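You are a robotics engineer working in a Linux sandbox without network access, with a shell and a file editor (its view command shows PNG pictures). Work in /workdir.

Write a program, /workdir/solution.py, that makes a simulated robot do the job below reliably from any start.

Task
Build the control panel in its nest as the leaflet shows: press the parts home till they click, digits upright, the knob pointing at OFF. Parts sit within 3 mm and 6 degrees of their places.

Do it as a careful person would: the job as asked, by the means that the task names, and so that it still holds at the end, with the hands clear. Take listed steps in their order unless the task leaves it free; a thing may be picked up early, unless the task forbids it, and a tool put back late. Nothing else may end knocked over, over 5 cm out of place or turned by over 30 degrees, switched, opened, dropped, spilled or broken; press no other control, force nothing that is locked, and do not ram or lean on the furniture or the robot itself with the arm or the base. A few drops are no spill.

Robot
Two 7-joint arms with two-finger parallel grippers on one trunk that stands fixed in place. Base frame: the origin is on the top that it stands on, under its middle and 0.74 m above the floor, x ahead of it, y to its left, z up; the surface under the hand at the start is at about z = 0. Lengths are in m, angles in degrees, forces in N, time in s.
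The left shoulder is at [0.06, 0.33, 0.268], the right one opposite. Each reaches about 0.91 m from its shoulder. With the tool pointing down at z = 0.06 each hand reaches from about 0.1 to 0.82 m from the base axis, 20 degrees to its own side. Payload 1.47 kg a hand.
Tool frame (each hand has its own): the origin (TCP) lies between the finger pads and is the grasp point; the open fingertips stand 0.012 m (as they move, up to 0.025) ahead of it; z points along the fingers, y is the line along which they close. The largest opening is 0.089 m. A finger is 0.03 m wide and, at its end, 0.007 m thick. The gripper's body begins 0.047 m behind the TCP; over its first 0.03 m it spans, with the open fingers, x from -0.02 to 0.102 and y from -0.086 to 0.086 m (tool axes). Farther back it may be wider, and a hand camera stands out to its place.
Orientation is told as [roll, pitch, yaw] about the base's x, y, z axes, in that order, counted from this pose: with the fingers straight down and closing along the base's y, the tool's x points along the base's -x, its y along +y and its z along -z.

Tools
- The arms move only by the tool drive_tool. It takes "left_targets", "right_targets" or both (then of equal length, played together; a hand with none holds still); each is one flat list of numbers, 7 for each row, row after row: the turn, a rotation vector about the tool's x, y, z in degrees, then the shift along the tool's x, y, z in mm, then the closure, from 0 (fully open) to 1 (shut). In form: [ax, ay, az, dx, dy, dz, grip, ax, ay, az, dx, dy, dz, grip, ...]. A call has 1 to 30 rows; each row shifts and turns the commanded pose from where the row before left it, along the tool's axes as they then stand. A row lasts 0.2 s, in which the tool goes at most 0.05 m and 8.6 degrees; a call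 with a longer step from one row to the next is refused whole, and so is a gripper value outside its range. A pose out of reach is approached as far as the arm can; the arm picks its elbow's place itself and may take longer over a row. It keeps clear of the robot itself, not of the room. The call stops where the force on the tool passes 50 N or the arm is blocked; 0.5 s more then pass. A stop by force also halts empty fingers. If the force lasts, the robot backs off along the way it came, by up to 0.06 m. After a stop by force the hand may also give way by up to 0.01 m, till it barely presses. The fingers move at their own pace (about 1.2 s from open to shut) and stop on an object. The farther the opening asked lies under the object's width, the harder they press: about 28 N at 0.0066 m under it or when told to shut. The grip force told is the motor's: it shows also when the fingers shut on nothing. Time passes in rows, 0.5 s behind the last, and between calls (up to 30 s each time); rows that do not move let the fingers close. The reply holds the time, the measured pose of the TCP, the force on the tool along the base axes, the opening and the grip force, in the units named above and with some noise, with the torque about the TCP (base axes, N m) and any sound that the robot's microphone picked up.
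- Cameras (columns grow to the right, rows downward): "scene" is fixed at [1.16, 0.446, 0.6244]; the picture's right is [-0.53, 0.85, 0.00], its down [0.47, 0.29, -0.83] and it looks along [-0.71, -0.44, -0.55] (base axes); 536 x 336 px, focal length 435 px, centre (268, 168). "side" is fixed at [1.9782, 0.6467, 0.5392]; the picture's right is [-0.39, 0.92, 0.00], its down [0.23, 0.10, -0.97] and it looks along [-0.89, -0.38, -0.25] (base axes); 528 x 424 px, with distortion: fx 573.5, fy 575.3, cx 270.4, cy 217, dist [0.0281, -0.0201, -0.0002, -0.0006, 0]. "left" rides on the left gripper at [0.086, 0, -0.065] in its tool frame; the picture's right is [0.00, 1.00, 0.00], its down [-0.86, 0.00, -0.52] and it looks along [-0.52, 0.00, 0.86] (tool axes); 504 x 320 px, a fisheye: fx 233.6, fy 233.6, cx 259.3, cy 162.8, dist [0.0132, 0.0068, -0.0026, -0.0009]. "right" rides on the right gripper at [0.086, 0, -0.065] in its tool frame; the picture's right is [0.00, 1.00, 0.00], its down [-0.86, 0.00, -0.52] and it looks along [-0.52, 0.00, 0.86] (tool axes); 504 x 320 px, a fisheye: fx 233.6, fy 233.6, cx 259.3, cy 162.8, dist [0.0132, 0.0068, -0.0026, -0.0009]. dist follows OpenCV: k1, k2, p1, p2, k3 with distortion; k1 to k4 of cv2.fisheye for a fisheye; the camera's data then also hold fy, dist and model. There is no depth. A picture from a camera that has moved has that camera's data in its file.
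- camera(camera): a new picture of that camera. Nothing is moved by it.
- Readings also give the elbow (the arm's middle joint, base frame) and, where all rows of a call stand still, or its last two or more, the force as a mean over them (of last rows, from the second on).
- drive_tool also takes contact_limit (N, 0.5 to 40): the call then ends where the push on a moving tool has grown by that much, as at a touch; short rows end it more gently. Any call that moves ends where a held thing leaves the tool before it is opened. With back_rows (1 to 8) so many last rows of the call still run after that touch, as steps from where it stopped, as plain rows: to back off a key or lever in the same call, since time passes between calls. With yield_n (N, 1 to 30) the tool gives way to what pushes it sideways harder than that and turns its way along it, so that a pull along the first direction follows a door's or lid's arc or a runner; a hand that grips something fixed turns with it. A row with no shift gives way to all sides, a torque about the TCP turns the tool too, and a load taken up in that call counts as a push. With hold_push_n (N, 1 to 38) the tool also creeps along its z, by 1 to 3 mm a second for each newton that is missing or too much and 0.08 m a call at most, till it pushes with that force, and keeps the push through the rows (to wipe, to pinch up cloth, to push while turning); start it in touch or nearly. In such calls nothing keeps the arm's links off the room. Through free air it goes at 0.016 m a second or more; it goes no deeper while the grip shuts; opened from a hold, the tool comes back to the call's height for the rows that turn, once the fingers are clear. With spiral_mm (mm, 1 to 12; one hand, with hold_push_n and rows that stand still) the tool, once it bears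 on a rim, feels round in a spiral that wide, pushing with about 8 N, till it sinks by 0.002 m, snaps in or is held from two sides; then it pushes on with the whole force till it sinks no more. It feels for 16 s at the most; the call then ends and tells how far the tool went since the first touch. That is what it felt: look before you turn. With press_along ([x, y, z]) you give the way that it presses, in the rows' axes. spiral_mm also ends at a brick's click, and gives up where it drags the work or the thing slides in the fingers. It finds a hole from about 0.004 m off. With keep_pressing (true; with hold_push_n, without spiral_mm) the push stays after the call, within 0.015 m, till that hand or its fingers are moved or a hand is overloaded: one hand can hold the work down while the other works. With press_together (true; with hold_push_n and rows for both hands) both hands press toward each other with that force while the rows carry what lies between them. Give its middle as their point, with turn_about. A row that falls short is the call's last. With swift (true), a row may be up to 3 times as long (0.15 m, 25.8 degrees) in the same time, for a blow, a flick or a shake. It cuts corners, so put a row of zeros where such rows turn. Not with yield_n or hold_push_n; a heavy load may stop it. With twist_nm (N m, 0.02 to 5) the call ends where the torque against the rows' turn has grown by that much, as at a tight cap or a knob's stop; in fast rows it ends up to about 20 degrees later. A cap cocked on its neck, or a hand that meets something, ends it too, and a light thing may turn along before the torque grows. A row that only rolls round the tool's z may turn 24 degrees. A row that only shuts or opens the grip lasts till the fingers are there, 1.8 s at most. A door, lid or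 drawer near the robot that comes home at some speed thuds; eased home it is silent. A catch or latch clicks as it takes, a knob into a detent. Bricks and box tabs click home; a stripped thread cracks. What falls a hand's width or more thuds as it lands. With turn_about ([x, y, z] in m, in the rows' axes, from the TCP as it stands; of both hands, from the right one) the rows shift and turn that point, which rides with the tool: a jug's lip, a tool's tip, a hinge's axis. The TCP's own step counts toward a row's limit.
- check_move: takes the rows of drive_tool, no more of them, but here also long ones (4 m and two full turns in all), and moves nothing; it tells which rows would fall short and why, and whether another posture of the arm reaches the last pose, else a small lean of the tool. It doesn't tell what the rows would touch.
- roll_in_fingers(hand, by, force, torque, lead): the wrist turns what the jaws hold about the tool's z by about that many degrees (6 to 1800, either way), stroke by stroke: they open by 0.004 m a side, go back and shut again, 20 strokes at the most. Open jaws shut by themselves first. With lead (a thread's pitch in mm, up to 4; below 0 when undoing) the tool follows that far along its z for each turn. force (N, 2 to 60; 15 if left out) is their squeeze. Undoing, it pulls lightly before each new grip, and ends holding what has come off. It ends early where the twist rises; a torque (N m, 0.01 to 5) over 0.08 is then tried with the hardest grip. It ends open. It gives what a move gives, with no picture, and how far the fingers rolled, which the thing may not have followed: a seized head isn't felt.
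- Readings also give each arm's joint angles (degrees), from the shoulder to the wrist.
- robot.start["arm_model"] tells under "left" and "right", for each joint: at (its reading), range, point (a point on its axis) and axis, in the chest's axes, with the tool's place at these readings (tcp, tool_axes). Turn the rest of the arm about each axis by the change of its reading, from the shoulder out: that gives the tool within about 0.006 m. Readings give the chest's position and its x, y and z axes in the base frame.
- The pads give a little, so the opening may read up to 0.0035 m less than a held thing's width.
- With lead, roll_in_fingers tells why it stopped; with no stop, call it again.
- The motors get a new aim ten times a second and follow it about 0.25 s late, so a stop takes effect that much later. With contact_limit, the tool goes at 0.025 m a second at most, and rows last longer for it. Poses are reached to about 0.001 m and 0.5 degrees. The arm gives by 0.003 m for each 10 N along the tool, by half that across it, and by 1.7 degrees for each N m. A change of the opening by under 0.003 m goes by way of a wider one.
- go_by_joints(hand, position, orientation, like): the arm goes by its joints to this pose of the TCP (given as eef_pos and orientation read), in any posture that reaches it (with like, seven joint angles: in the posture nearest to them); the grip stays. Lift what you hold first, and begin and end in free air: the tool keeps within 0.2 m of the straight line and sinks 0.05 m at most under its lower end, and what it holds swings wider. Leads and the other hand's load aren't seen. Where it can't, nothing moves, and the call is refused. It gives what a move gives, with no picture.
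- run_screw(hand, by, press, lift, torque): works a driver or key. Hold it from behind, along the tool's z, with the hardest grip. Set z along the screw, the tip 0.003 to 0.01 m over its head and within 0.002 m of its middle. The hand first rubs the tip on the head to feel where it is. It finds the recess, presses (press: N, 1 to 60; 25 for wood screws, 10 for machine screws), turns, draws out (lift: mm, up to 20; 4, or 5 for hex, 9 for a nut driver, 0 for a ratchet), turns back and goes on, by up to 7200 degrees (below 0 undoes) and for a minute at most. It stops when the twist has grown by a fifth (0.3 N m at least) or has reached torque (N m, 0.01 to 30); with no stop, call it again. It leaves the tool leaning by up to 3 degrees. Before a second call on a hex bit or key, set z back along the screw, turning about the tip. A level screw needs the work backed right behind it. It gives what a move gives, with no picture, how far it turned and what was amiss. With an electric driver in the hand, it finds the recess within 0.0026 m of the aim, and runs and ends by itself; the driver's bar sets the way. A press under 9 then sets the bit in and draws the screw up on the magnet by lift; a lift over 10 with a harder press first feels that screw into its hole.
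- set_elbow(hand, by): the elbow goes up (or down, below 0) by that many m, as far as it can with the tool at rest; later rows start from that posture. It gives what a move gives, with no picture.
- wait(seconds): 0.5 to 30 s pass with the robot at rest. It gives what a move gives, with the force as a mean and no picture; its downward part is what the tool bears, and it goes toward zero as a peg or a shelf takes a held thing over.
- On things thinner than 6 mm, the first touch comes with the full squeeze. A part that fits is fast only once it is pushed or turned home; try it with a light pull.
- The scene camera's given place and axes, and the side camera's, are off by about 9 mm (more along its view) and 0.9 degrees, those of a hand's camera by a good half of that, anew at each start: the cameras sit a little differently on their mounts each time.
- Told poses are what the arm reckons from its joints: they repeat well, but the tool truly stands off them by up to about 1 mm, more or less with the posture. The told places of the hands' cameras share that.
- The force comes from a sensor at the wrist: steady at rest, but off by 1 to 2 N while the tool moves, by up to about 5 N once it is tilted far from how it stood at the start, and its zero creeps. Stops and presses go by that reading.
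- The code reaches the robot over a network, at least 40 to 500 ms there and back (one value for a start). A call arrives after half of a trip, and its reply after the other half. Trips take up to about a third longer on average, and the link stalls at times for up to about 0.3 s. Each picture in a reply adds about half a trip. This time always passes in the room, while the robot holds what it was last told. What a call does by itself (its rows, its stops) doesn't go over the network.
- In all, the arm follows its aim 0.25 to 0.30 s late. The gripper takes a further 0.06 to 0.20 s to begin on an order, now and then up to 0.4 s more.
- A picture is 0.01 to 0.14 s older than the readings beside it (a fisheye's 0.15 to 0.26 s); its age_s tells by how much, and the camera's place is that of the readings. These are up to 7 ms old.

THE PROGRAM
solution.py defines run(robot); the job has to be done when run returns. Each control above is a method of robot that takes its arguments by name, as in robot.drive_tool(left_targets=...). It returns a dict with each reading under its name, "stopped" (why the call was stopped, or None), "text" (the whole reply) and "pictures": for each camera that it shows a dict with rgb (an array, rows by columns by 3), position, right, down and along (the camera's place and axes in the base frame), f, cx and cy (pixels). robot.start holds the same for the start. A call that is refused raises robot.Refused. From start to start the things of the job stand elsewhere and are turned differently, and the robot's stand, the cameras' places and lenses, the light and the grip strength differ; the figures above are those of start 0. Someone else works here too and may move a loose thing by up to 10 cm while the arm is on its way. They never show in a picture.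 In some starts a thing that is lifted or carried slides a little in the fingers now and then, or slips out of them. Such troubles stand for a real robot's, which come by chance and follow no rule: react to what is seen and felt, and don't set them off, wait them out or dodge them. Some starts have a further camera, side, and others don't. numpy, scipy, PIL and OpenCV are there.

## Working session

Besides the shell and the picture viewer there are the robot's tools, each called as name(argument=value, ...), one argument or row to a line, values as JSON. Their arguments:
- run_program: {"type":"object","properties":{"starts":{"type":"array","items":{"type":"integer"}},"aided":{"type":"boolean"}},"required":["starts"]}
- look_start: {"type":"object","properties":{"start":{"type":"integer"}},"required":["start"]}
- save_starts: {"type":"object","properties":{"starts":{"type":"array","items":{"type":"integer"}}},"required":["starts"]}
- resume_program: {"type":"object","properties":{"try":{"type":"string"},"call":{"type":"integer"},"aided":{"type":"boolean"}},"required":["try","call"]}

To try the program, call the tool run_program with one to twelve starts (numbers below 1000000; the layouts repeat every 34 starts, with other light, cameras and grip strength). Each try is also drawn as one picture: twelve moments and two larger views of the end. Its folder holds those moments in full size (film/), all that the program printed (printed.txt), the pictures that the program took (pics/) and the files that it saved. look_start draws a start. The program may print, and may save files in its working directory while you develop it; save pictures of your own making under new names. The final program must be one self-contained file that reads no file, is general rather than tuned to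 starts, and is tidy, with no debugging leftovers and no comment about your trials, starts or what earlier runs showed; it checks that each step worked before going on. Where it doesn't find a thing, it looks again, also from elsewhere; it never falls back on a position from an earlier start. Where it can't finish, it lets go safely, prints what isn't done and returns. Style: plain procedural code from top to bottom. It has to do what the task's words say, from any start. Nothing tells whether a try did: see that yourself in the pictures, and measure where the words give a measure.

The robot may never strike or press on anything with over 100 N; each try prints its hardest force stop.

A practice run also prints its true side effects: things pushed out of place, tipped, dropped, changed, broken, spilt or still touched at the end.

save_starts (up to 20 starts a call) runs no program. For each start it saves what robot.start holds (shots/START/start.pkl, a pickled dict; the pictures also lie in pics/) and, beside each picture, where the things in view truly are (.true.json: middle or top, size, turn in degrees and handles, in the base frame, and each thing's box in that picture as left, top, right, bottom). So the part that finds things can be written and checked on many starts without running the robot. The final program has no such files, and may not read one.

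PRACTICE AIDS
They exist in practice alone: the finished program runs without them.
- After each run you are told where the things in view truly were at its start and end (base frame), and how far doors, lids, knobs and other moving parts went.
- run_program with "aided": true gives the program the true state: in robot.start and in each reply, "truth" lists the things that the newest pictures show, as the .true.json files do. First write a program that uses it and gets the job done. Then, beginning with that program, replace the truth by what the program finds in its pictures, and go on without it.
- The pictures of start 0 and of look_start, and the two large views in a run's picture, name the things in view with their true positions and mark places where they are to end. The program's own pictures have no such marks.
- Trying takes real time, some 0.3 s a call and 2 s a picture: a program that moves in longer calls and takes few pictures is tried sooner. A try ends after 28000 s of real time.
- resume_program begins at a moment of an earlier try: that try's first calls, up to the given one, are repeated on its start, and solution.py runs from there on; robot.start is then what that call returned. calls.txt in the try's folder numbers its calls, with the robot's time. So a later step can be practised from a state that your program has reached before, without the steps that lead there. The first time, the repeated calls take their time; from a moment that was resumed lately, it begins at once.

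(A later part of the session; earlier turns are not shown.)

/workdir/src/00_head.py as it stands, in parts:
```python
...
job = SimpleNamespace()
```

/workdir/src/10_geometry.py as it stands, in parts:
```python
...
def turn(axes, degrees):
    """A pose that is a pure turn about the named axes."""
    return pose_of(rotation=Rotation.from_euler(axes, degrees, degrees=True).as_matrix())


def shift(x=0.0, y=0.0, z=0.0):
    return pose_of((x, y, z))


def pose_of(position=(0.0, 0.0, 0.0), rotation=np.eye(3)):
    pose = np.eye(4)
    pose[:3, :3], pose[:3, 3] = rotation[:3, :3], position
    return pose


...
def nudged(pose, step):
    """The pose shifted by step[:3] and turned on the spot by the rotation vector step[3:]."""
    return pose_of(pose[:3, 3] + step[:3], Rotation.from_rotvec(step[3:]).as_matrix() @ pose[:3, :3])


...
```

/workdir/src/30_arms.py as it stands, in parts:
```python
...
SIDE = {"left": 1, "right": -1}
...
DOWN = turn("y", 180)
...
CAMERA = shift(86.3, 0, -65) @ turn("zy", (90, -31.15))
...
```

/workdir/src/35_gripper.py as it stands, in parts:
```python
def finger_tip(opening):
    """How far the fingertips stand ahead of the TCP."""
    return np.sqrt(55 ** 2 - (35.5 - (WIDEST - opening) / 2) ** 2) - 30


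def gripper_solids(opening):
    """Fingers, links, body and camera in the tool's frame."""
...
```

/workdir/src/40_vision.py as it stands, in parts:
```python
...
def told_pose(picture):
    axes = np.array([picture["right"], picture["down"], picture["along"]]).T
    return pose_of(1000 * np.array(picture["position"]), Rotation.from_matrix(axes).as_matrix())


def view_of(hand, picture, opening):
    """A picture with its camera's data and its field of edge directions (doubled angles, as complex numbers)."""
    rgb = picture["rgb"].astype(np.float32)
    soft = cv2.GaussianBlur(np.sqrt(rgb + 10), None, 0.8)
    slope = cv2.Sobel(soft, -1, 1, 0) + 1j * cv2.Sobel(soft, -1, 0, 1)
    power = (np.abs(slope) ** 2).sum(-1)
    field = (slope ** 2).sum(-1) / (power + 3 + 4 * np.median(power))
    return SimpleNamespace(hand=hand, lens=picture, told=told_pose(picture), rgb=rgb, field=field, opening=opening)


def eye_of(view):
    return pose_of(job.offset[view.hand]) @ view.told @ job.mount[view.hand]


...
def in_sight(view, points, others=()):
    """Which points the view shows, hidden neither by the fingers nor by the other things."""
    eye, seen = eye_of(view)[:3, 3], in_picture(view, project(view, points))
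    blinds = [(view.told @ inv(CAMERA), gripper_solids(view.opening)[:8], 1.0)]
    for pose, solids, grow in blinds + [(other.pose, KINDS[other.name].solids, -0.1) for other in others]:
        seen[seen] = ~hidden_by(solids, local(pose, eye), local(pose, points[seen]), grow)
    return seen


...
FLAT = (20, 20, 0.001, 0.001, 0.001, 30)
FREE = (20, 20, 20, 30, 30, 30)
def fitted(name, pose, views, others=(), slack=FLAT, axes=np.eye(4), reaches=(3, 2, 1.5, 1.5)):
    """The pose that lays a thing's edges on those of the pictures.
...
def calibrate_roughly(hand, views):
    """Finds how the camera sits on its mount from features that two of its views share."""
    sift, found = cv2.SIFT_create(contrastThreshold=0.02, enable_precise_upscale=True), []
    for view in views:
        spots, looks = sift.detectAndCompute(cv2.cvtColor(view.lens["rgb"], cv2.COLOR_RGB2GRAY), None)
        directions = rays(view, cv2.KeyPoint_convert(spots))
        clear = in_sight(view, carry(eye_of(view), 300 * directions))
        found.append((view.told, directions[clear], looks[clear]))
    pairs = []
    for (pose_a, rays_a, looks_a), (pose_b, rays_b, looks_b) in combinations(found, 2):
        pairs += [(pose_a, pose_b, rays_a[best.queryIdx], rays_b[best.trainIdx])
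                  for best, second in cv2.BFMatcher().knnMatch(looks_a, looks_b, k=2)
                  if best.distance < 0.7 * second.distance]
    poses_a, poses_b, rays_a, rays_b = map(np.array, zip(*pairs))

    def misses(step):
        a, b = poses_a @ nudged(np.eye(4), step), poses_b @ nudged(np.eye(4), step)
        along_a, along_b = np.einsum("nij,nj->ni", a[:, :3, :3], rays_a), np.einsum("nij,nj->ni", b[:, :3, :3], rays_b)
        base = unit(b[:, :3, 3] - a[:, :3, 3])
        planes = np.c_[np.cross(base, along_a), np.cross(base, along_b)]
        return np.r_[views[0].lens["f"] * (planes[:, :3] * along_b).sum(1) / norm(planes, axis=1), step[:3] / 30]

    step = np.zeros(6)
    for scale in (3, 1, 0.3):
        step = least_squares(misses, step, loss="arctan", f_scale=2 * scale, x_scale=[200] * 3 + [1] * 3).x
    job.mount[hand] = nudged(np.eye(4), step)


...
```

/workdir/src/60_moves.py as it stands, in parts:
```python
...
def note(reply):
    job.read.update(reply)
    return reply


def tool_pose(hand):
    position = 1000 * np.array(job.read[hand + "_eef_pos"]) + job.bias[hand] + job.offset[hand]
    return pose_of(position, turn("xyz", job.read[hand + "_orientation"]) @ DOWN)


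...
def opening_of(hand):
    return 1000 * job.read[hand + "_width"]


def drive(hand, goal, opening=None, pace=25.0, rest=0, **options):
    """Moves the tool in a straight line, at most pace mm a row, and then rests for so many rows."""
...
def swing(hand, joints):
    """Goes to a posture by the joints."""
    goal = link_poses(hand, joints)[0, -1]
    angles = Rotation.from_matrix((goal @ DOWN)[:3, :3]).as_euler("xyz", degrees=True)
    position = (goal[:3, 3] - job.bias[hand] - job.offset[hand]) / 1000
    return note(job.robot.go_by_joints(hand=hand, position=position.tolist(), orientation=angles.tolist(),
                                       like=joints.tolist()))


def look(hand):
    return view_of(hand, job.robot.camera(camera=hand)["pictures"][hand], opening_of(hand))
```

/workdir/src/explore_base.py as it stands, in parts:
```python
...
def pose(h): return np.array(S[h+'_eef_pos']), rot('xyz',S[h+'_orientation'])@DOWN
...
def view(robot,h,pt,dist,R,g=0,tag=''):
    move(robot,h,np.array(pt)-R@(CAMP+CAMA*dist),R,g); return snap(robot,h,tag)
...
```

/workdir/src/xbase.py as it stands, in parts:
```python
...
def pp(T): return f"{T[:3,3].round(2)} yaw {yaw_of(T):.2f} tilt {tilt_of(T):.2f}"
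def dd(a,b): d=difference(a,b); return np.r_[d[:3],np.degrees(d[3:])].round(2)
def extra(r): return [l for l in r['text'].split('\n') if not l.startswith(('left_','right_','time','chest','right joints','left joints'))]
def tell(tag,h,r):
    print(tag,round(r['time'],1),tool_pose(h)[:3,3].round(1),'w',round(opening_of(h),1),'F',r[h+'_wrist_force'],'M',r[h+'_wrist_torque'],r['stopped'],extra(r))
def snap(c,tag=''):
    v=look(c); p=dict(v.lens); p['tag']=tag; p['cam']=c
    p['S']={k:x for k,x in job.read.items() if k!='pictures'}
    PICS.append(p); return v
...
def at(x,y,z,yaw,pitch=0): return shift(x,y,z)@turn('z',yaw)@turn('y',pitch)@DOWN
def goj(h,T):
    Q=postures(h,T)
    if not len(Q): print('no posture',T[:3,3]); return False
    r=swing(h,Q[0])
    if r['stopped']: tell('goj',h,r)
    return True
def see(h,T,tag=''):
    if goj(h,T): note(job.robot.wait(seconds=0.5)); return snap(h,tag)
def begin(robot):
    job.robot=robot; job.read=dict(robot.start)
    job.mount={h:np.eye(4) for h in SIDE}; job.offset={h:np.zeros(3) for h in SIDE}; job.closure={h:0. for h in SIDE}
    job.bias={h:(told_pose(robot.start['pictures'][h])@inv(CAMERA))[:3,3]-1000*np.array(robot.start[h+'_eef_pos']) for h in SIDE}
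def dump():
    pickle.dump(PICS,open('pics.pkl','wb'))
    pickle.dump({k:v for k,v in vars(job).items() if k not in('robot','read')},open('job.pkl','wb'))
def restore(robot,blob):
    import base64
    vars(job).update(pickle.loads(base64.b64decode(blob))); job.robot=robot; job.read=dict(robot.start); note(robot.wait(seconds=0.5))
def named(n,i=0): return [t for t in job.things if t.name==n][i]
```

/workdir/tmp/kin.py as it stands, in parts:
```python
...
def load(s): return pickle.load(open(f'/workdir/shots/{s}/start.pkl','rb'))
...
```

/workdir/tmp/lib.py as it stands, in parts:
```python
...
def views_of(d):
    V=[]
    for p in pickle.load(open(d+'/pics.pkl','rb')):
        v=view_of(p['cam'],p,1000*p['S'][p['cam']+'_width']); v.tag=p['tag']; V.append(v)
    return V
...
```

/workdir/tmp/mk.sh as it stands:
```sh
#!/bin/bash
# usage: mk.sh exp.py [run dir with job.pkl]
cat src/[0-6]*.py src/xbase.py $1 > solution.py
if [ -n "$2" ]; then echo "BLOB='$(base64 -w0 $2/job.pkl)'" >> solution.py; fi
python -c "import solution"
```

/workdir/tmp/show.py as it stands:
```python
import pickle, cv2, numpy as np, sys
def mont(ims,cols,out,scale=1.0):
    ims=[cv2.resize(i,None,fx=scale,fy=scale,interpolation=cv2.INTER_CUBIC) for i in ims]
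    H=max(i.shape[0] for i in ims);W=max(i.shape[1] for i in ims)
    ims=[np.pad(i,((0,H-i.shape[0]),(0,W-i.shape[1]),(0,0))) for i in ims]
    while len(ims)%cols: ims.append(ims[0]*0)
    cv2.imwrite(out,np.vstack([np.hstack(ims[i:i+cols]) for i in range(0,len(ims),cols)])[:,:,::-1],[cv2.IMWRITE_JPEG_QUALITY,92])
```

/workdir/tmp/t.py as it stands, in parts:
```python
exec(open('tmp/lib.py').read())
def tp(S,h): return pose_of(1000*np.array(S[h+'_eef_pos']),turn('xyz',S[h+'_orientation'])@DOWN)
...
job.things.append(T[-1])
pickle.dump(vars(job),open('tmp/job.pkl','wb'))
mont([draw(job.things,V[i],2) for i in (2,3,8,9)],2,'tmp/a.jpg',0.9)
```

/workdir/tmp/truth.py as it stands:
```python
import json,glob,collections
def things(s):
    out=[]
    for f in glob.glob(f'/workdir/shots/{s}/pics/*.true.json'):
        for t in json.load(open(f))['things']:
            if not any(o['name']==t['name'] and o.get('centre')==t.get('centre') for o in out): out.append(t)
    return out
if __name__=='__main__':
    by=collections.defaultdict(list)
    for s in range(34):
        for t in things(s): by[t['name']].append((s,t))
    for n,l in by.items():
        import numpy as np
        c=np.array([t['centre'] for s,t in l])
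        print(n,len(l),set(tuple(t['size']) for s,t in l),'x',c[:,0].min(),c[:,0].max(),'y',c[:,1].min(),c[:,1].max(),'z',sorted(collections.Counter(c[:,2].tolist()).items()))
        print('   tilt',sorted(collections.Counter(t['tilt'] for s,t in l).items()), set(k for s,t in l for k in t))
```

View /workdir/tmp/a.jpg

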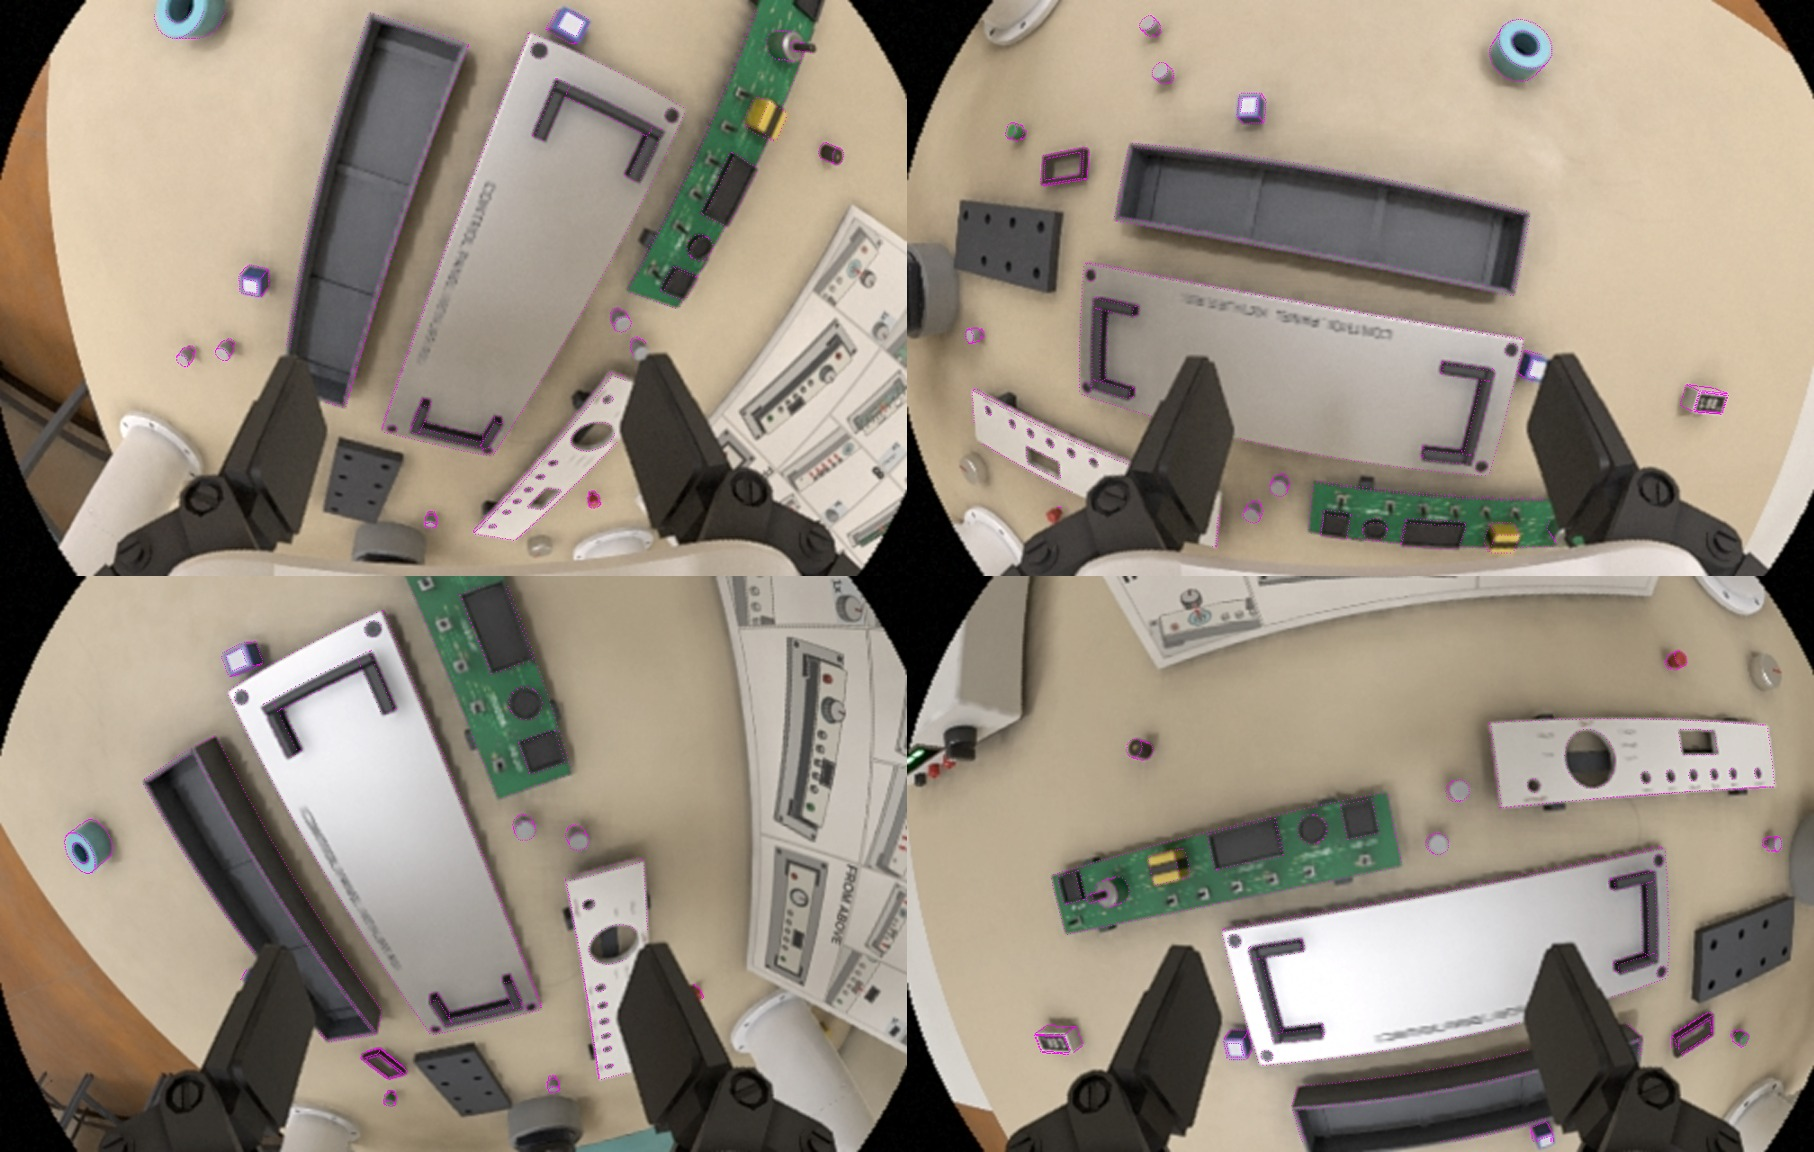

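```bash
cd /workdir && python - <<'EOF'
s=open('src/40_vision.py').read()
s=s.replace("def view_of(hand, picture, opening):","def view_of(hand, picture, tool, opening):")
s=s.replace("told=told_pose(picture), rgb","tool=tool, rgb")
s=s.replace("return pose_of(job.offset[view.hand]) @ view.told @ job.mount[view.hand]","return pose_of(job.offset[view.hand]) @ view.tool @ job.mount[view.hand]")
s=s.replace("blinds = [(view.told @ inv(CAMERA), gripper_solids(view.opening)[:8], 1.0)]","blinds = [(pose_of(job.offset[view.hand]) @ view.tool, gripper_solids(view.opening)[:9], 1.0)]")
s=s.replace("found.append((view.told, directions[clear], looks[clear]))","found.append((eye_of(view), directions[clear], looks[clear]))")
s=s.replace("if best.distance < 0.7 * second.distance]","if best.distance < 0.7 * second.distance and norm(rays_a[best.queryIdx] - rays_b[best.trainIdx]) > 0.02]")
s=s.replace("    job.mount[hand] = nudged(np.eye(4), step)\n","    job.mount[hand] = job.mount[hand] @ nudged(np.eye(4), step)\n")
open('src/40_vision.py','w').write(s)
s=open('src/60_moves.py').read()
s=s.replace('''def tool_pose(hand):
    position = 1000 * np.array(job.read[hand + "_eef_pos"]) + job.bias[hand] + job.offset[hand]
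    return pose_of(position, turn("xyz", job.read[hand + "_orientation"]) @ DOWN)
''','''def told_tool(hand):
    return pose_of(1000 * np.array(job.read[hand + "_eef_pos"]), turn("xyz", job.read[hand + "_orientation"]) @ DOWN)


def tool_pose(hand):
    return pose_of(job.offset[hand]) @ told_tool(hand)
''')
s=s.replace("(goal[:3, 3] - job.bias[hand] - job.offset[hand])","(goal[:3, 3] - job.offset[hand])")
s=s.replace('''    return view_of(hand, job.robot.camera(camera=hand)["pictures"][hand], opening_of(hand))''','''    note(job.robot.wait(seconds=0.5))
    return view_of(hand, job.robot.camera(camera=hand)["pictures"][hand], told_tool(hand), opening_of(hand))''')
open('src/60_moves.py','w').write(s)
s=open('src/xbase.py').read()
s=s.replace("job.mount={h:np.eye(4) for h in SIDE};","job.mount={h:inv(told_tool(h))@told_pose(robot.start['pictures'][h]) for h in SIDE};")
s='\n'.join(l for l in s.split('\n') if 'job.bias' not in l)
s=s.replace("if goj(h,T): note(job.robot.wait(seconds=0.5)); return snap(h,tag)","if goj(h,T): return snap(h,tag)")
open('src/xbase.py','w').write(s)
s=open('tmp/lib.py').read()
s=s.replace("job.mount={h:np.eye(4) for h in SIDE}","job.mount={h:CAMERA for h in SIDE}")
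s=s.replace("v=view_of(p['cam'],p,1000","job.read=p['S']; v=view_of(p['cam'],p,told_tool(p['cam']),1000")
open('tmp/lib.py','w').write(s)
exec(open('tmp/lib.py').read())
J=pickle.load(open('tmp/job.pkl','rb')); J['mount']={h:CAMERA@m for h,m in J['mount'].items()}; pickle.dump(J,open('tmp/job.pkl','wb'))
EOF
cat >> src/xbase.py <<'EOF'
def others(t): return [o for o in job.things if o is not t]
def grasp(x,y,tipz,yaw,w): return at(x,y,tipz+finger_tip(w),yaw)
def exact(h,T,**k):
    for i in range(3):
        r=drive(h,T,rest=2,**k); d=dd(T,tool_pose(h))
        if norm(d[:2])<0.2: break
    print('   exact',i,d)
def pick(h,t,G,w,extra_open=14,slack=FLAT,squeeze=8,up=45):
    goj(h,shift(z=90)@t.pose@G@turn('z',0)); drive(h,tool_pose(h),opening=min(w+extra_open,88.8))
    V=[snap(h,'pick '+t.name)]; drive(h,shift(z=35)@t.pose@G); V.append(snap(h,'pick '+t.name))
    P=fitted(t.name,t.pose,V,others(t),slack,reaches=(5,4,3,2,1.5,1.5)); print('PICK',t.name,dd(t.pose,P),pp(P)); t.pose=P
    exact(h,shift(z=25)@P@G)
    tell('down',h,drive(h,P@G,pace=5,contact_limit=6))
    tell('shut',h,drive(h,tool_pose(h),opening=max(w-squeeze,0),rest=3))
    t.held=inv(tool_pose(h))@P
    tell('lift',h,drive(h,shift(z=up)@tool_pose(h),pace=10))
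    v=snap(h,'held '+t.name); inhand(h,t,v)
    drive(h,shift(z=60)@tool_pose(h))
def inhand(h,t,v):
    T=tool_pose(h); P=fitted(t.name,T@t.held,[v],(),(1,1,0.3,0.2,5,3),T); print('   inhand',t.name,dd(t.held,inv(T)@P),(inv(T)@P)[:3,3]); t.held=inv(T)@P; t.pose=P
def hover(h,t,base,rel,gap):
    goal=lambda: base.pose@rel@inv(t.held)
    goj(h,shift(z=90)@goal()); drive(h,shift(z=gap+12)@goal())
    v=snap(h,'put '+t.name); inhand(h,t,v)
    P=fitted(base.name,base.pose,[v],[t],(5,5,0.3,0.1,0.1,3)); print('   base',base.name,dd(base.pose,P)); base.pose=P
    exact(h,shift(z=gap)@goal()); job.goal=goal(); t.pose=base.pose@rel
def rep(tag,h,r): tell(tag,h,r); print('      off goal',dd(job.goal,tool_pose(h)))
def touch(h,deep=10,f=4): rep('touch',h,drive(h,shift(z=-deep)@job.goal,pace=2,contact_limit=f))
def push(h,f,n=10,**k): rep(f'push{f}',h,drive(h,tool_pose(h),rest=n,hold_push_n=f,**k))
def release(h,w,t=None):
    tell('open',h,drive(h,tool_pose(h),opening=w,rest=2)); drive(h,shift(z=60)@tool_pose(h),pace=15); V=[snap(h,'after')]
    drive(h,shift(z=40)@tool_pose(h)@shift(-70,0,0)); V.append(snap(h,'after'))
    if t: P=fitted(t.name,t.pose,V,(),FREE,reaches=(5,4,3,2,1.5,1.5)); print('SEATED',t.name,dd(t.pose,P),pp(inv(named('nest').pose)@P)); t.pose=P
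def park(h): goj(h,at(260,330*SIDE[h],450,180))
EOF
cat > tmp/e2.py <<'EOF'
def run(robot):
    restore(robot,BLOB)
    try:
        h='left'; t=named('housing'); N=named('nest')
        pick(h,t,grasp(0,0,10,180,58),58)
        hover(h,t,N,shift(z=12),13); touch(h)
        push(h,8);push(h,15);push(h,30)
        release(h,72,t); 
        t=named('board')
        pick(h,t,grasp(-17.5,6,8,90,22),22,slack=FREE)
        hover(h,t,named('housing'),shift(z=8),25); touch(h)
        snap(h,'in')
        push(h,8);push(h,15);push(h,30)
        t.pose=tool_pose(h)@t.held
        release(h,34,t)
    finally: dump()
EOF
tmp/mk.sh tmp/e2.py tmp; tail -3 runs/008_start11/calls.txt
```

```text
37 58.4 s wait
38 58.6 s camera
39 61.5 s go_by_joints
```

resume_program(
  try="008_start11",
  call=39,
  aided=true,
)

```text
start 11: the program ran to its end; ended at 165 s after 69 calls; force stops 0; side effects: none; picture: runs/009_start11/film.png
truly, at the start (base frame, m): panel housing middle [0.428, 0.125, 0.015], turned 179.0 degrees; circuit board middle [0.6, -0.097, 0.033], turned -179.0 degrees; light ring middle [0.557, 0.278, 0.013], turned -93.0 degrees; relay middle [0.368, 0.195, 0.009], turned -173.0 degrees; relay middle [0.607, 0.042, 0.009], turned 174.0 degrees; display module middle [0.8, 0.03, 0.01], turned -1.0 degrees; buzzer middle [0.634, -0.197, 0.009], turned -73.0 degrees; fascia middle [0.239, -0.124, 0.016], turned 177.0 degrees; red power button middle [0.192, -0.206, 0.009], turned -178.0 degrees; grey option button middle [0.26, 0.263, 0.009], turned 11.0 degrees; grey option button middle [0.411, -0.119, 0.009], turned 77.0 degrees; grey option button middle [0.092, -0.032, 0.009], turned 112.0 degrees; grey option button middle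 [0.431, -0.086, 0.009], turned -110.0 degrees; grey option button middle [0.287, 0.219, 0.009], turned -42.0 degrees; green start button middle [0.129, 0.168, 0.009], turned -85.0 degrees; display window middle [0.202, 0.138, 0.006], turned -170.0 degrees
truly, at the end (base frame, m): panel housing middle [0.42, -0.001, 0.027], turned 180.0 degrees; circuit board middle [0.42, -0.001, 0.04], turned 180.0 degrees; light ring middle [0.557, 0.278, 0.013], turned -93.0 degrees; relay middle [0.368, 0.195, 0.009], turned -173.0 degrees; relay middle [0.607, 0.042, 0.009], turned 174.0 degrees; display module middle [0.8, 0.03, 0.01], turned -1.0 degrees; buzzer middle [0.634, -0.197, 0.009], turned -73.0 degrees; fascia middle [0.239, -0.124, 0.016], turned 177.0 degrees; red power button middle [0.192, -0.206, 0.009], turned -178.0 degrees; grey option button middle [0.26, 0.263, 0.009], turned 11.0 degrees; grey option button middle [0.411, -0.119, 0.009], turned 77.0 degrees; grey option button middle [0.092, -0.032, 0.009], turned 112.0 degrees; grey option button middle [0.431, -0.086, 0.009], turned -110.0 degrees; grey option button middle [0.287, 0.219, 0.009], turned -42.0 degrees; green start button middle [0.129, 0.168, 0.009], turned -85.0 degrees; display window middle [0.202, 0.138, 0.006], turned -170.0 degrees
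 the tool changed by as much as was asked; the commanded pose now lies on the row's line, as far along as the tool got"]
      off goal [0.09 0.14 4.52 0.45 0.37 0.04]
push8 98.0 [419.3  -0.9  42.7] w 58.0 F [0.0, 2.1, 8.1] M [-0.12, -0.16, -0.05] None []
      off goal [ 0.89 -0.36 -0.58  0.05 -0.33  0.04]
push15 100.9 [419.5  -1.   42.6] w 58.0 F [-2.1, 4.1, 14.4] M [-0.06, 0.01, -0.09] None []
      off goal [ 1.09 -0.46 -0.68  0.05 -0.13  0.04]
push30 103.8 [420.7  -1.2  35.8] w 58.0 F [-5.0, 8.7, 28.7] M [0.04, 0.35, -0.26] None []
      off goal [ 2.29 -0.66 -7.48  0.05 -0.13 -0.06]
open 106.4 [420.2  -1.   35.9] w 72.4 F [0.5, 0.3, 0.1] M [-0.04, 0.08, -0.01] None []
SEATED housing [-1.69 -0.62 -0.22 -0.76 -0.32 -0.09] [ 1.69  0.62 11.78] yaw -0.08 tilt 0.83
PICK board [ 0.07 -0.24  0.26 -0.07 -0.03 -0.04] [599.16 -97.94  12.17] yaw -178.71 tilt 0.44
   exact 2 [ 0.1  -0.36  0.75  0.14 -0.13 -0.19]
down 129.8 [ 616.7 -103.8   44.6] w 36.4 F [0.3, 0.1, 0.4] M [-0.01, 0.05, 0.0] None []
shut 131.7 [ 616.5 -103.    45. ] w 22.0 F [0.4, -0.4, 1.1] M [0.05, -0.11, -0.05] None []
lift 133.4 [ 616.  -102.8   89.2] w 22.0 F [0.3, 0.3, -1.2] M [-0.04, 0.04, 0.0] None []
   inhand board [ 0.59 -0.49 -0.46  0.11  0.12  0.08] [  6.46 -17.79  32.26]
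   inhand board [ 0.03 -0.09 -0.01 -0.04 -0.3  -0.01] [  6.49 -17.89  32.25]
   base housing [ 0.56 -0.3  -0.07 -0.08  0.01  0.18]
   exact 0 [ 0.03  0.12 -0.12 -0.17  0.   -0.15]
touch 146.3 [435.8  -7.5  52.1] w 22.0 F [0.8, 0.0, 0.3] M [-0.01, 0.17, 0.0] stopped in row 16 (left hand): the force on the tool changed by as much as was asked; the commanded pose now lies on the row's line, as far along as the tool got ["stopped in row 16 (left hand): the force on the tool changed by as much as was asked; the commanded pose now lies on the row's line, as far along as the tool got"]
      off goal [ 0.43 -0.48 -0.12 -0.07  0.2  -0.15]
push8 150.6 [436.4  -7.8  51.7] w 22.0 F [-0.3, 1.3, 7.2] M [0.19, 0.18, 0.0] None []
      off goal [ 1.03 -0.78 -0.52  0.03  0.1  -0.05]
push15 153.5 [436.7  -7.9  51.6] w 22.0 F [-2.9, 3.5, 13.4] M [0.23, 0.26, 0.01] None []
      off goal [ 1.33 -0.88 -0.62 -0.07  0.   -0.05]
push30 156.4 [437.6  -9.3  47.5] w 22.0 F [-8.3, 7.9, 28.7] M [0.28, 0.47, 0.0] None []
      off goal [ 2.23 -2.28 -4.72 -0.07  0.    0.05]
open 159.3 [437.5  -9.3  47.5] w 34.5 F [0.3, 0.0, 0.2] M [0.0, 0.05, -0.01] None []
SEATED board [ 0.03  1.6   2.78  0.75 -0.02 -0.01] [-1.08  1.53 17.76] yaw 0.14 tilt 0.37
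```

```bash
cd /workdir && head -12 runs/009_start11/printed.txt | cut -c1-220; cat > tmp/vw.py <<'EOF'
exec(open('tmp/lib.py').read())
d=sys.argv[1]; V=views_of(d); print([(i,v.tag) for i,v in enumerate(V)])
I=[int(a) for a in sys.argv[2:]] or range(len(V))
mont([(255*(V[i].rgb/255)**0.75).astype('u1') for i in I],3 if len(I)<10 else 4,'tmp/a.jpg',1 if len(I)<10 else 0.8)
EOF
python tmp/vw.py runs/009_start11 1 3 4 7 8 9 10 11 12
```

```text
PICK housing [1.97 0.15 0.   0.   0.   0.  ] [429.51 124.91  -0.47] yaw 178.66 tilt 0.25
   exact 2 [ 0.84 -0.13  0.19  0.16  0.17 -0.26]
down 77.7 [429.  124.6  30.9] w 72.0 F [0.2, 0.1, -0.2] M [-0.01, 0.04, -0.01] None []
shut 79.5 [428.9 124.7  30.9] w 58.0 F [-0.1, 0.4, 1.7] M [0.05, 0.28, -0.09] None []
lift 81.2 [429.1 124.2  76. ] w 58.0 F [0.2, 0.1, -1.3] M [-0.02, 0.03, -0.02] None []
   inhand housing [-0.    0.13 -0.07 -0.   -0.1  -0.07] [-0.39  0.14 31.32]
   inhand housing [-0.    0.01 -0.02 -0.    0.05  0.01] [-0.39  0.15 31.3 ]
   base nest [ 0.38 -0.01 -0.01  0.    0.01  0.01]
   exact 2 [-0.21  0.04 -0.18  0.05 -0.43 -0.16]
touch 95.1 [418.5  -0.4  47.8] w 58.0 F [0.4, -0.4, -1.2] M [0.0, 0.08, -0.05] stopped in row 7 (left hand): the force on the tool changed by as much as was asked; the commanded pose now lies on the row's line, as far al
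      off goal [0.09 0.14 4.52 0.45 0.37 0.04]
push8 98.0 [419.3  -0.9  42.7] w 58.0 F [0.0, 2.1, 8.1] M [-0.12, -0.16, -0.05] None []
[(0, 'pick housing'), (1, 'pick housing'), (2, 'held housing'), (3, 'put housing'), (4, 'after'), (5, 'after'), (6, 'pick board'), (7, 'pick board'), (8, 'held board'), (9, 'put board'), (10, 'in'), (11, 'after'), (12, 'after')]
```

View /workdir/tmp/a.jpg

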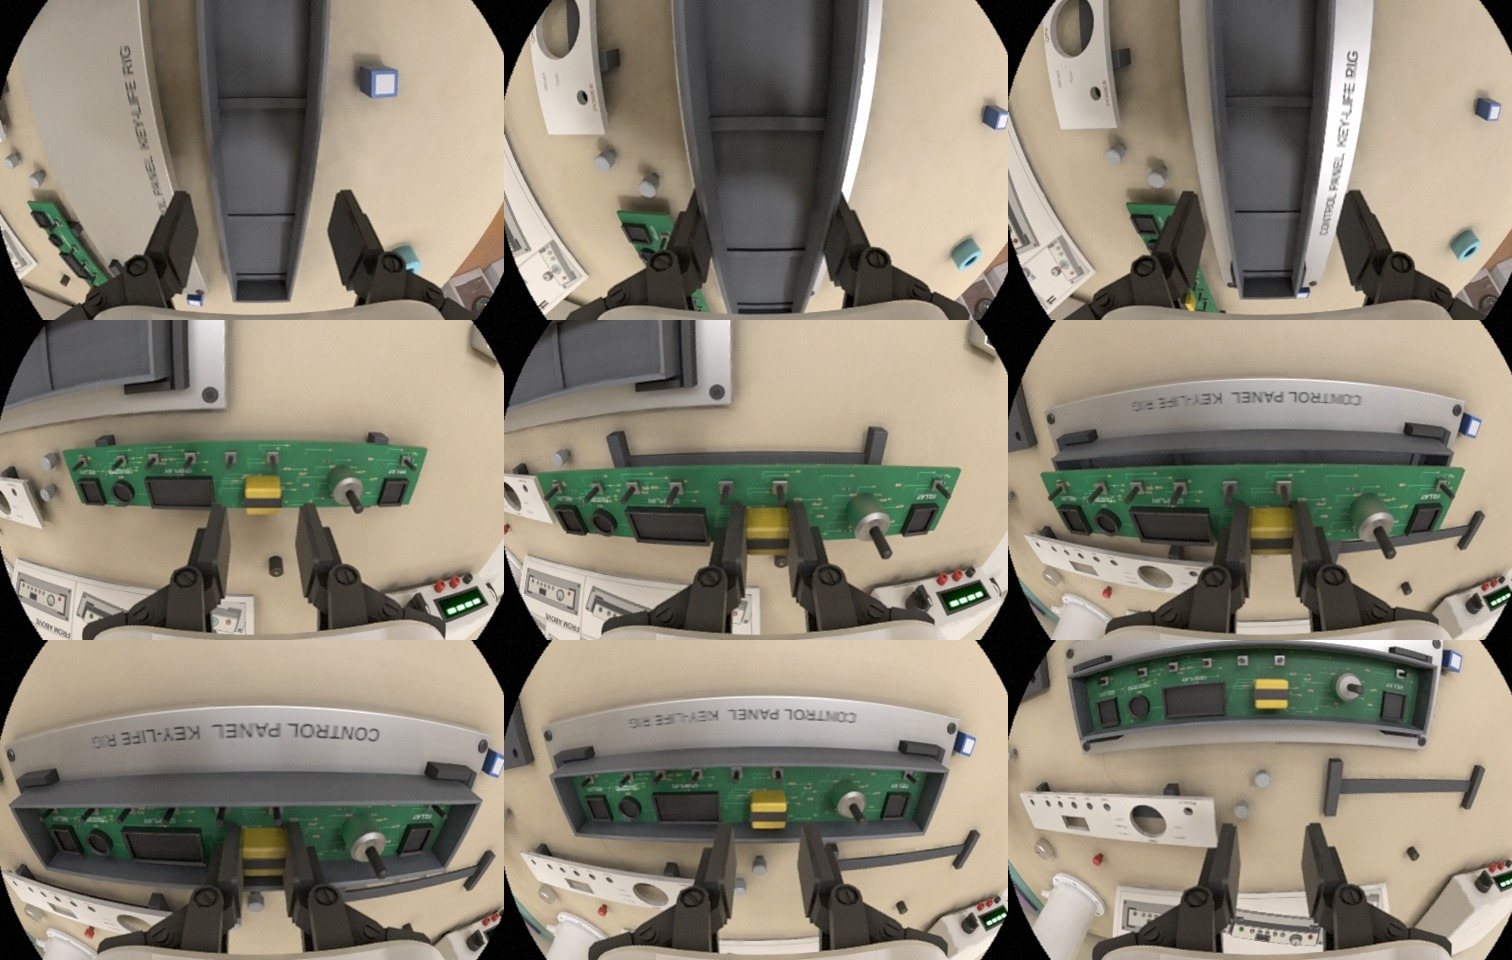

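```bash
cd /workdir && tail -18 runs/009_start11/calls.txt | tr '\n' ';'; cat > tmp/e3.py <<'EOF'
def run(robot):
    restore(robot,BLOB)
    try:
        h='left'; job.closure[h]=1.0
        for f in (8,20):
            r=drive(h,tool_pose(h),rest=10,hold_push_n=f); print(set(r)-set(robot.start)); print(r['text'])
            rep('pull',h,drive(h,shift(z=15)@tool_pose(h),pace=2,rest=3)); snap(h,'pull'); print([(t['name'],t['centre']) for t in job.robot.camera(camera=h)['truth'][:2]])
            touch(h)
    finally: dump()
EOF
tmp/mk.sh tmp/e3.py runs/009_start11
```

```text
91 138.7 s go_by_joints;92 139.9 s drive_tool;93 141.1 s wait;94 141.2 s camera;95 142.6 s drive_tool;96 146.3 s drive_tool;97 147.5 s wait;98 147.6 s camera;99 150.6 s drive_tool;100 153.5 s drive_tool;101 156.4 s drive_tool;102 159.3 s drive_tool;103 161.0 s drive_tool;104 162.2 s wait;105 162.3 s camera;106 163.9 s drive_tool;107 165.0 s wait;108 165.1 s camera;
```

resume_program(
  try="009_start11",
  call=98,
  aided=true,
)

```text
start 11: the program ran to its end; ended at 168 s after 13 calls; force stops 0; side effects: cp board is still touched; picture: runs/010_start11/film.png
truly, at the start (base frame, m): panel housing middle [0.428, 0.125, 0.015], turned 179.0 degrees; circuit board middle [0.6, -0.097, 0.033], turned -179.0 degrees; light ring middle [0.557, 0.278, 0.013], turned -93.0 degrees; relay middle [0.368, 0.195, 0.009], turned -173.0 degrees; relay middle [0.607, 0.042, 0.009], turned 174.0 degrees; display module middle [0.8, 0.03, 0.01], turned -1.0 degrees; buzzer middle [0.634, -0.197, 0.009], turned -73.0 degrees; fascia middle [0.239, -0.124, 0.016], turned 177.0 degrees; red power button middle [0.192, -0.206, 0.009], turned -178.0 degrees; grey option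 button middle [0.26, 0.263, 0.009], turned 11.0 degrees; grey option button middle [0.411, -0.119, 0.009], turned 77.0 degrees; grey option button middle [0.092, -0.032, 0.009], turned 112.0 degrees; grey option button middle [0.431, -0.086, 0.009], turned -110.0 degrees; grey option button middle [0.287, 0.219, 0.009], turned -42.0 degrees; green start button middle [0.129, 0.168, 0.009], turned -85.0 degrees; display window middle [0.202, 0.138, 0.006], turned -170.0 degrees
truly, at the end (base frame, m): panel housing middle [0.418, 0.0, 0.027], turned 180.0 degrees; circuit board middle [0.418, 0.0, 0.04], turned 180.0 degrees; light ring middle [0.557, 0.278, 0.013], turned -93.0 degrees; relay middle [0.368, 0.195, 0.009], turned -173.0 degrees; relay middle [0.607, 0.042, 0.009], turned 174.0 degrees; display module middle [0.8, 0.03, 0.01], turned -1.0 degrees; buzzer middle [0.634, -0.197, 0.009], turned -73.0 degrees; fascia middle [0.239, -0.124, 0.016], turned 177.0 degrees; red power button middle [0.192, -0.206, 0.009], turned -178.0 degrees; grey option button middle [0.26, 0.263, 0.009], turned 11.0 degrees; grey option button middle [0.411, -0.119, 0.009], turned 77.0 degrees; grey option button middle [0.092, -0.032, 0.009], turned 112.0 degrees; grey option button middle [0.431, -0.086, 0.009], turned -110.0 degrees; grey option button middle [0.287, 0.219, 0.009], turned -42.0 degrees; green start button middle [0.129, 0.168, 0.009], turned -85.0 degrees; display window middle [0.202, 0.138, 0.006], turned -170.0 degrees
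.5102]
left joints allow a turn about the tool's z of: [350.0, -80.0]
chest position: [-0.0002, -0.0001, 0.2679]
chest axes: [[1.0, 0.0, 0.0001], [0.0, 1.0, 0.0], [-0.0001, 0.0, 1.0]]
pull 155.0 [435.1  -7.7  62.7] w 22.0 F [0.6, 0.0, -0.8] M [-0.01, 0.09, -0.01] None []
      off goal [-0.27 -0.68 10.48  0.13  0.   -0.05]
[('panel housing', [0.418, -0.001, 0.027]), ('circuit board', [0.418, -0.001, 0.05])]
touch 158.9 [435.7  -7.7  51.7] w 22.0 F [0.6, 0.0, 0.3] M [0.01, -0.1, -0.01] stopped in row 9 (left hand): the force on the tool changed by as much as was asked; the commanded pose now lies on the row's line, as far along as the tool got ["stopped in row 9 (left hand): the force on the tool changed by as much as was asked; the commanded pose now lies on the row's line, as far along as the tool got"]
      off goal [ 0.33 -0.68 -0.52  0.13  0.1  -0.05]
{'right_mean force', "left joints allow a turn about the tool's z of", 'left_mean force'}
time: 161.8
left_eef_pos: [0.4373, -0.0077, 0.0518]
left_orientation: [0.4, -1.0, -90.1]
left_wrist_force: [-5.5, 6.1, 19.5]
left_mean force: [-5.07, 5.14, 17.35]
left_wrist_torque: [0.17, 0.3, -0.01]
left_width: 0.022
left_gripper_force: 27.2
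left_joint angles: [40.4, 21.5, 1.3, 121.0, -0.1, 36.6, 131.6]
left_elbow: [0.1781, 0.2279, 0.521]
right_eef_pos: [0.2604, -0.3316, 0.4509]
right_orientation: [-0.2, 0.0, -180.0]
right_wrist_force: [-0.6, 0.2, 0.4]
right_mean force: [-0.47, 0.27, 0.21]
right_wrist_torque: [-0.03, -0.1, 0.01]
right_width: 0.0888
right_gripper_force: 0.0
right_joint angles: [0.0, -45.6, -0.3, 116.2, 0.0, 109.4, -0.2]
right_elbow: [-0.113, -0.33, 0.5102]
left joints allow a turn about the tool's z of: [350.0, -80.0]
chest position: [-0.0003, -0.0001, 0.2679]
chest axes: [[1.0, 0.0, 0.0003], [0.0, 1.0, 0.0], [-0.0003, 0.0, 1.0]]
pull 164.7 [435.1  -6.6  56.6] w 22.0 F [0.4, -0.1, -0.7] M [0.01, 0.01, -0.02] None []
      off goal [-0.27  0.42  4.38  0.13  0.   -0.05]
[('panel housing', [0.418, 0.0, 0.027]), ('circuit board', [0.418, 0.0, 0.044])]
touch 168.0 [435.8  -7.2  51.6] w 22.0 F [0.1, 0.4, 1.8] M [-0.03, 0.24, -0.01] stopped in row 6 (left hand): the force on the tool changed by as much as was asked; the commanded pose now lies on the row's line, as far along as the tool got ["stopped in row 6 (left hand): the force on the tool changed by as much as was asked; the commanded pose now lies on the row's line, as far along as the tool got"]
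      off goal [ 0.43 -0.18 -0.62  0.13  0.   -0.05]
```

View /workdir/runs/009_start11/film.png

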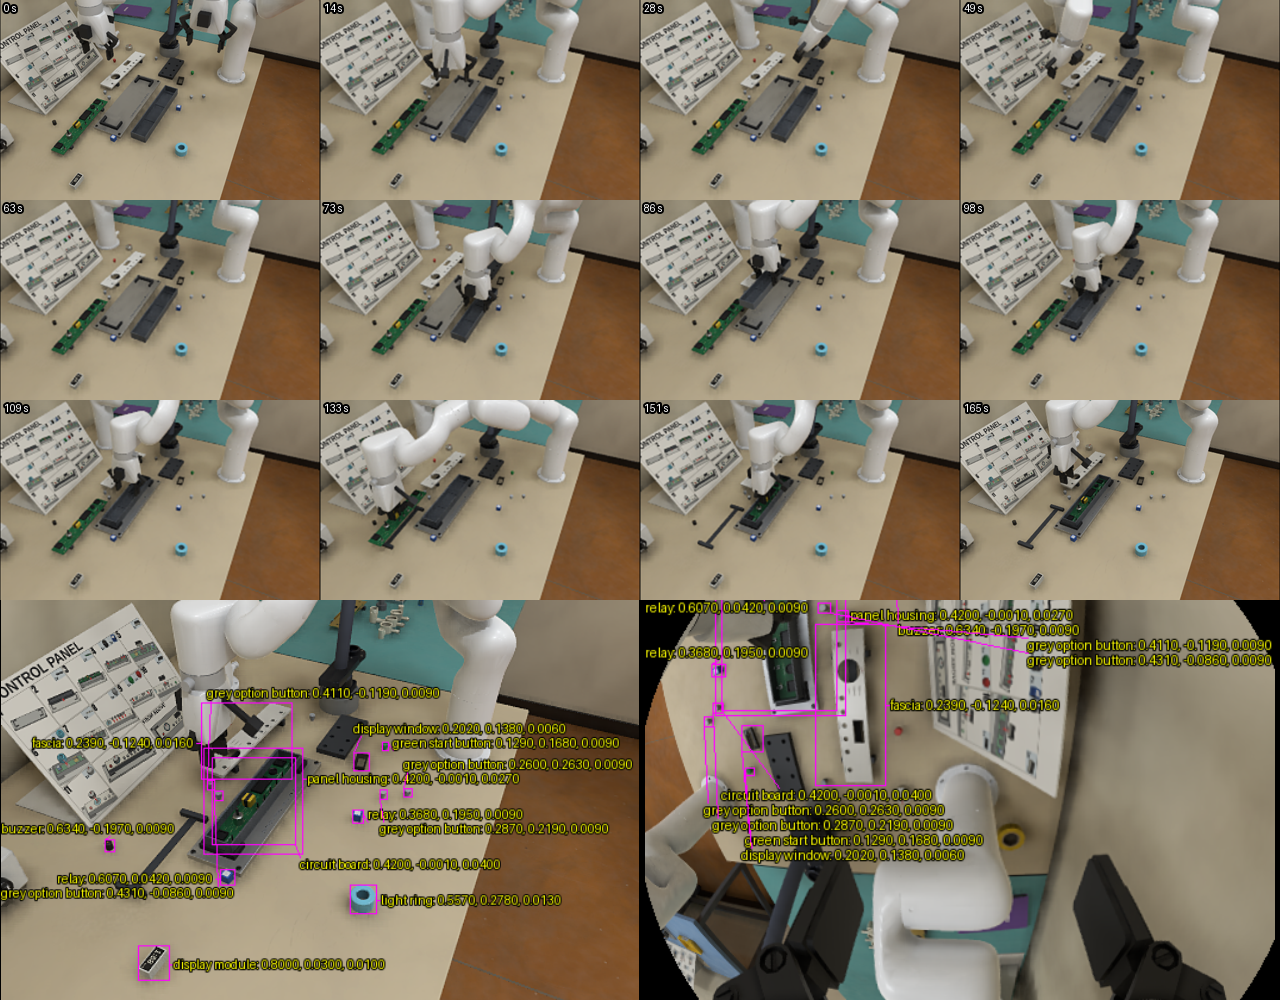

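```bash
cd /workdir && python - <<'EOF'
s=open('src/xbase.py').read()
s=s.replace("'right joints','left joints'))]","'right joints','left joints','stopped'))]").replace("r['stopped'],extra(r))","(r['stopped'] or '')[11:60],extra(r))")
s=s.replace("def rep(tag,h,r): tell(tag,h,r); print('      off goal',dd(job.goal,tool_pose(h)))","def rep(tag,h,r): print(tag,'off',dd(job.goal,tool_pose(h)),'w',round(opening_of(h),1),'F',r[h+'_wrist_force'],(r['stopped'] or '')[11:60],extra(r))")
s=s.replace("    tell('down',h,drive(h,P@G,pace=5,contact_limit=6))","    r=drive(h,P@G,pace=5,contact_limit=6)\n    if r['stopped']: tell('down',h,r)")
s=s.replace("tell('lift',h,drive(h,shift(z=up)@tool_pose(h),pace=10))","drive(h,shift(z=up)@tool_pose(h),pace=10)")
open('src/xbase.py','w').write(s)
EOF
cat > tmp/e3.py <<'EOF'
def run(robot):
    restore(robot,BLOB)
    try:
        h='left'; B=named('board'); B.pose=shift(419.6,-1,19.2)@turn('z',180)
        t=named('relay',0); pick(h,t,grasp(0,-4,10,90,16),16,10)
        hover(h,t,B,shift(120,11,3),22); touch(h)
        for f in (4,8,12,16,20): push(h,f,8)
        rep('pull',h,drive(h,shift(z=3)@job.goal,pace=2,rest=2));rep('pull',h,drive(h,shift(z=3)@job.goal,pace=2,rest=2)); print([(t['name'],t['centre']) for t in job.robot.camera(camera=h)['truth'][:5]]); touch(h)
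        release(h,21,t)
        t=named('ring',0); t.pose=shift(*t.pose[:3,3])@turn('z',180); pick(h,t,grasp(0,0,16,90,42),42,10)
        hover(h,t,B,shift(-72,0,3),42); touch(h)
        for f in (4,8,12,16,20): push(h,f,8)
        release(h,47,t)
    finally: dump()
EOF
tmp/mk.sh tmp/e3.py runs/009_start11
```

```text
(no output)
```

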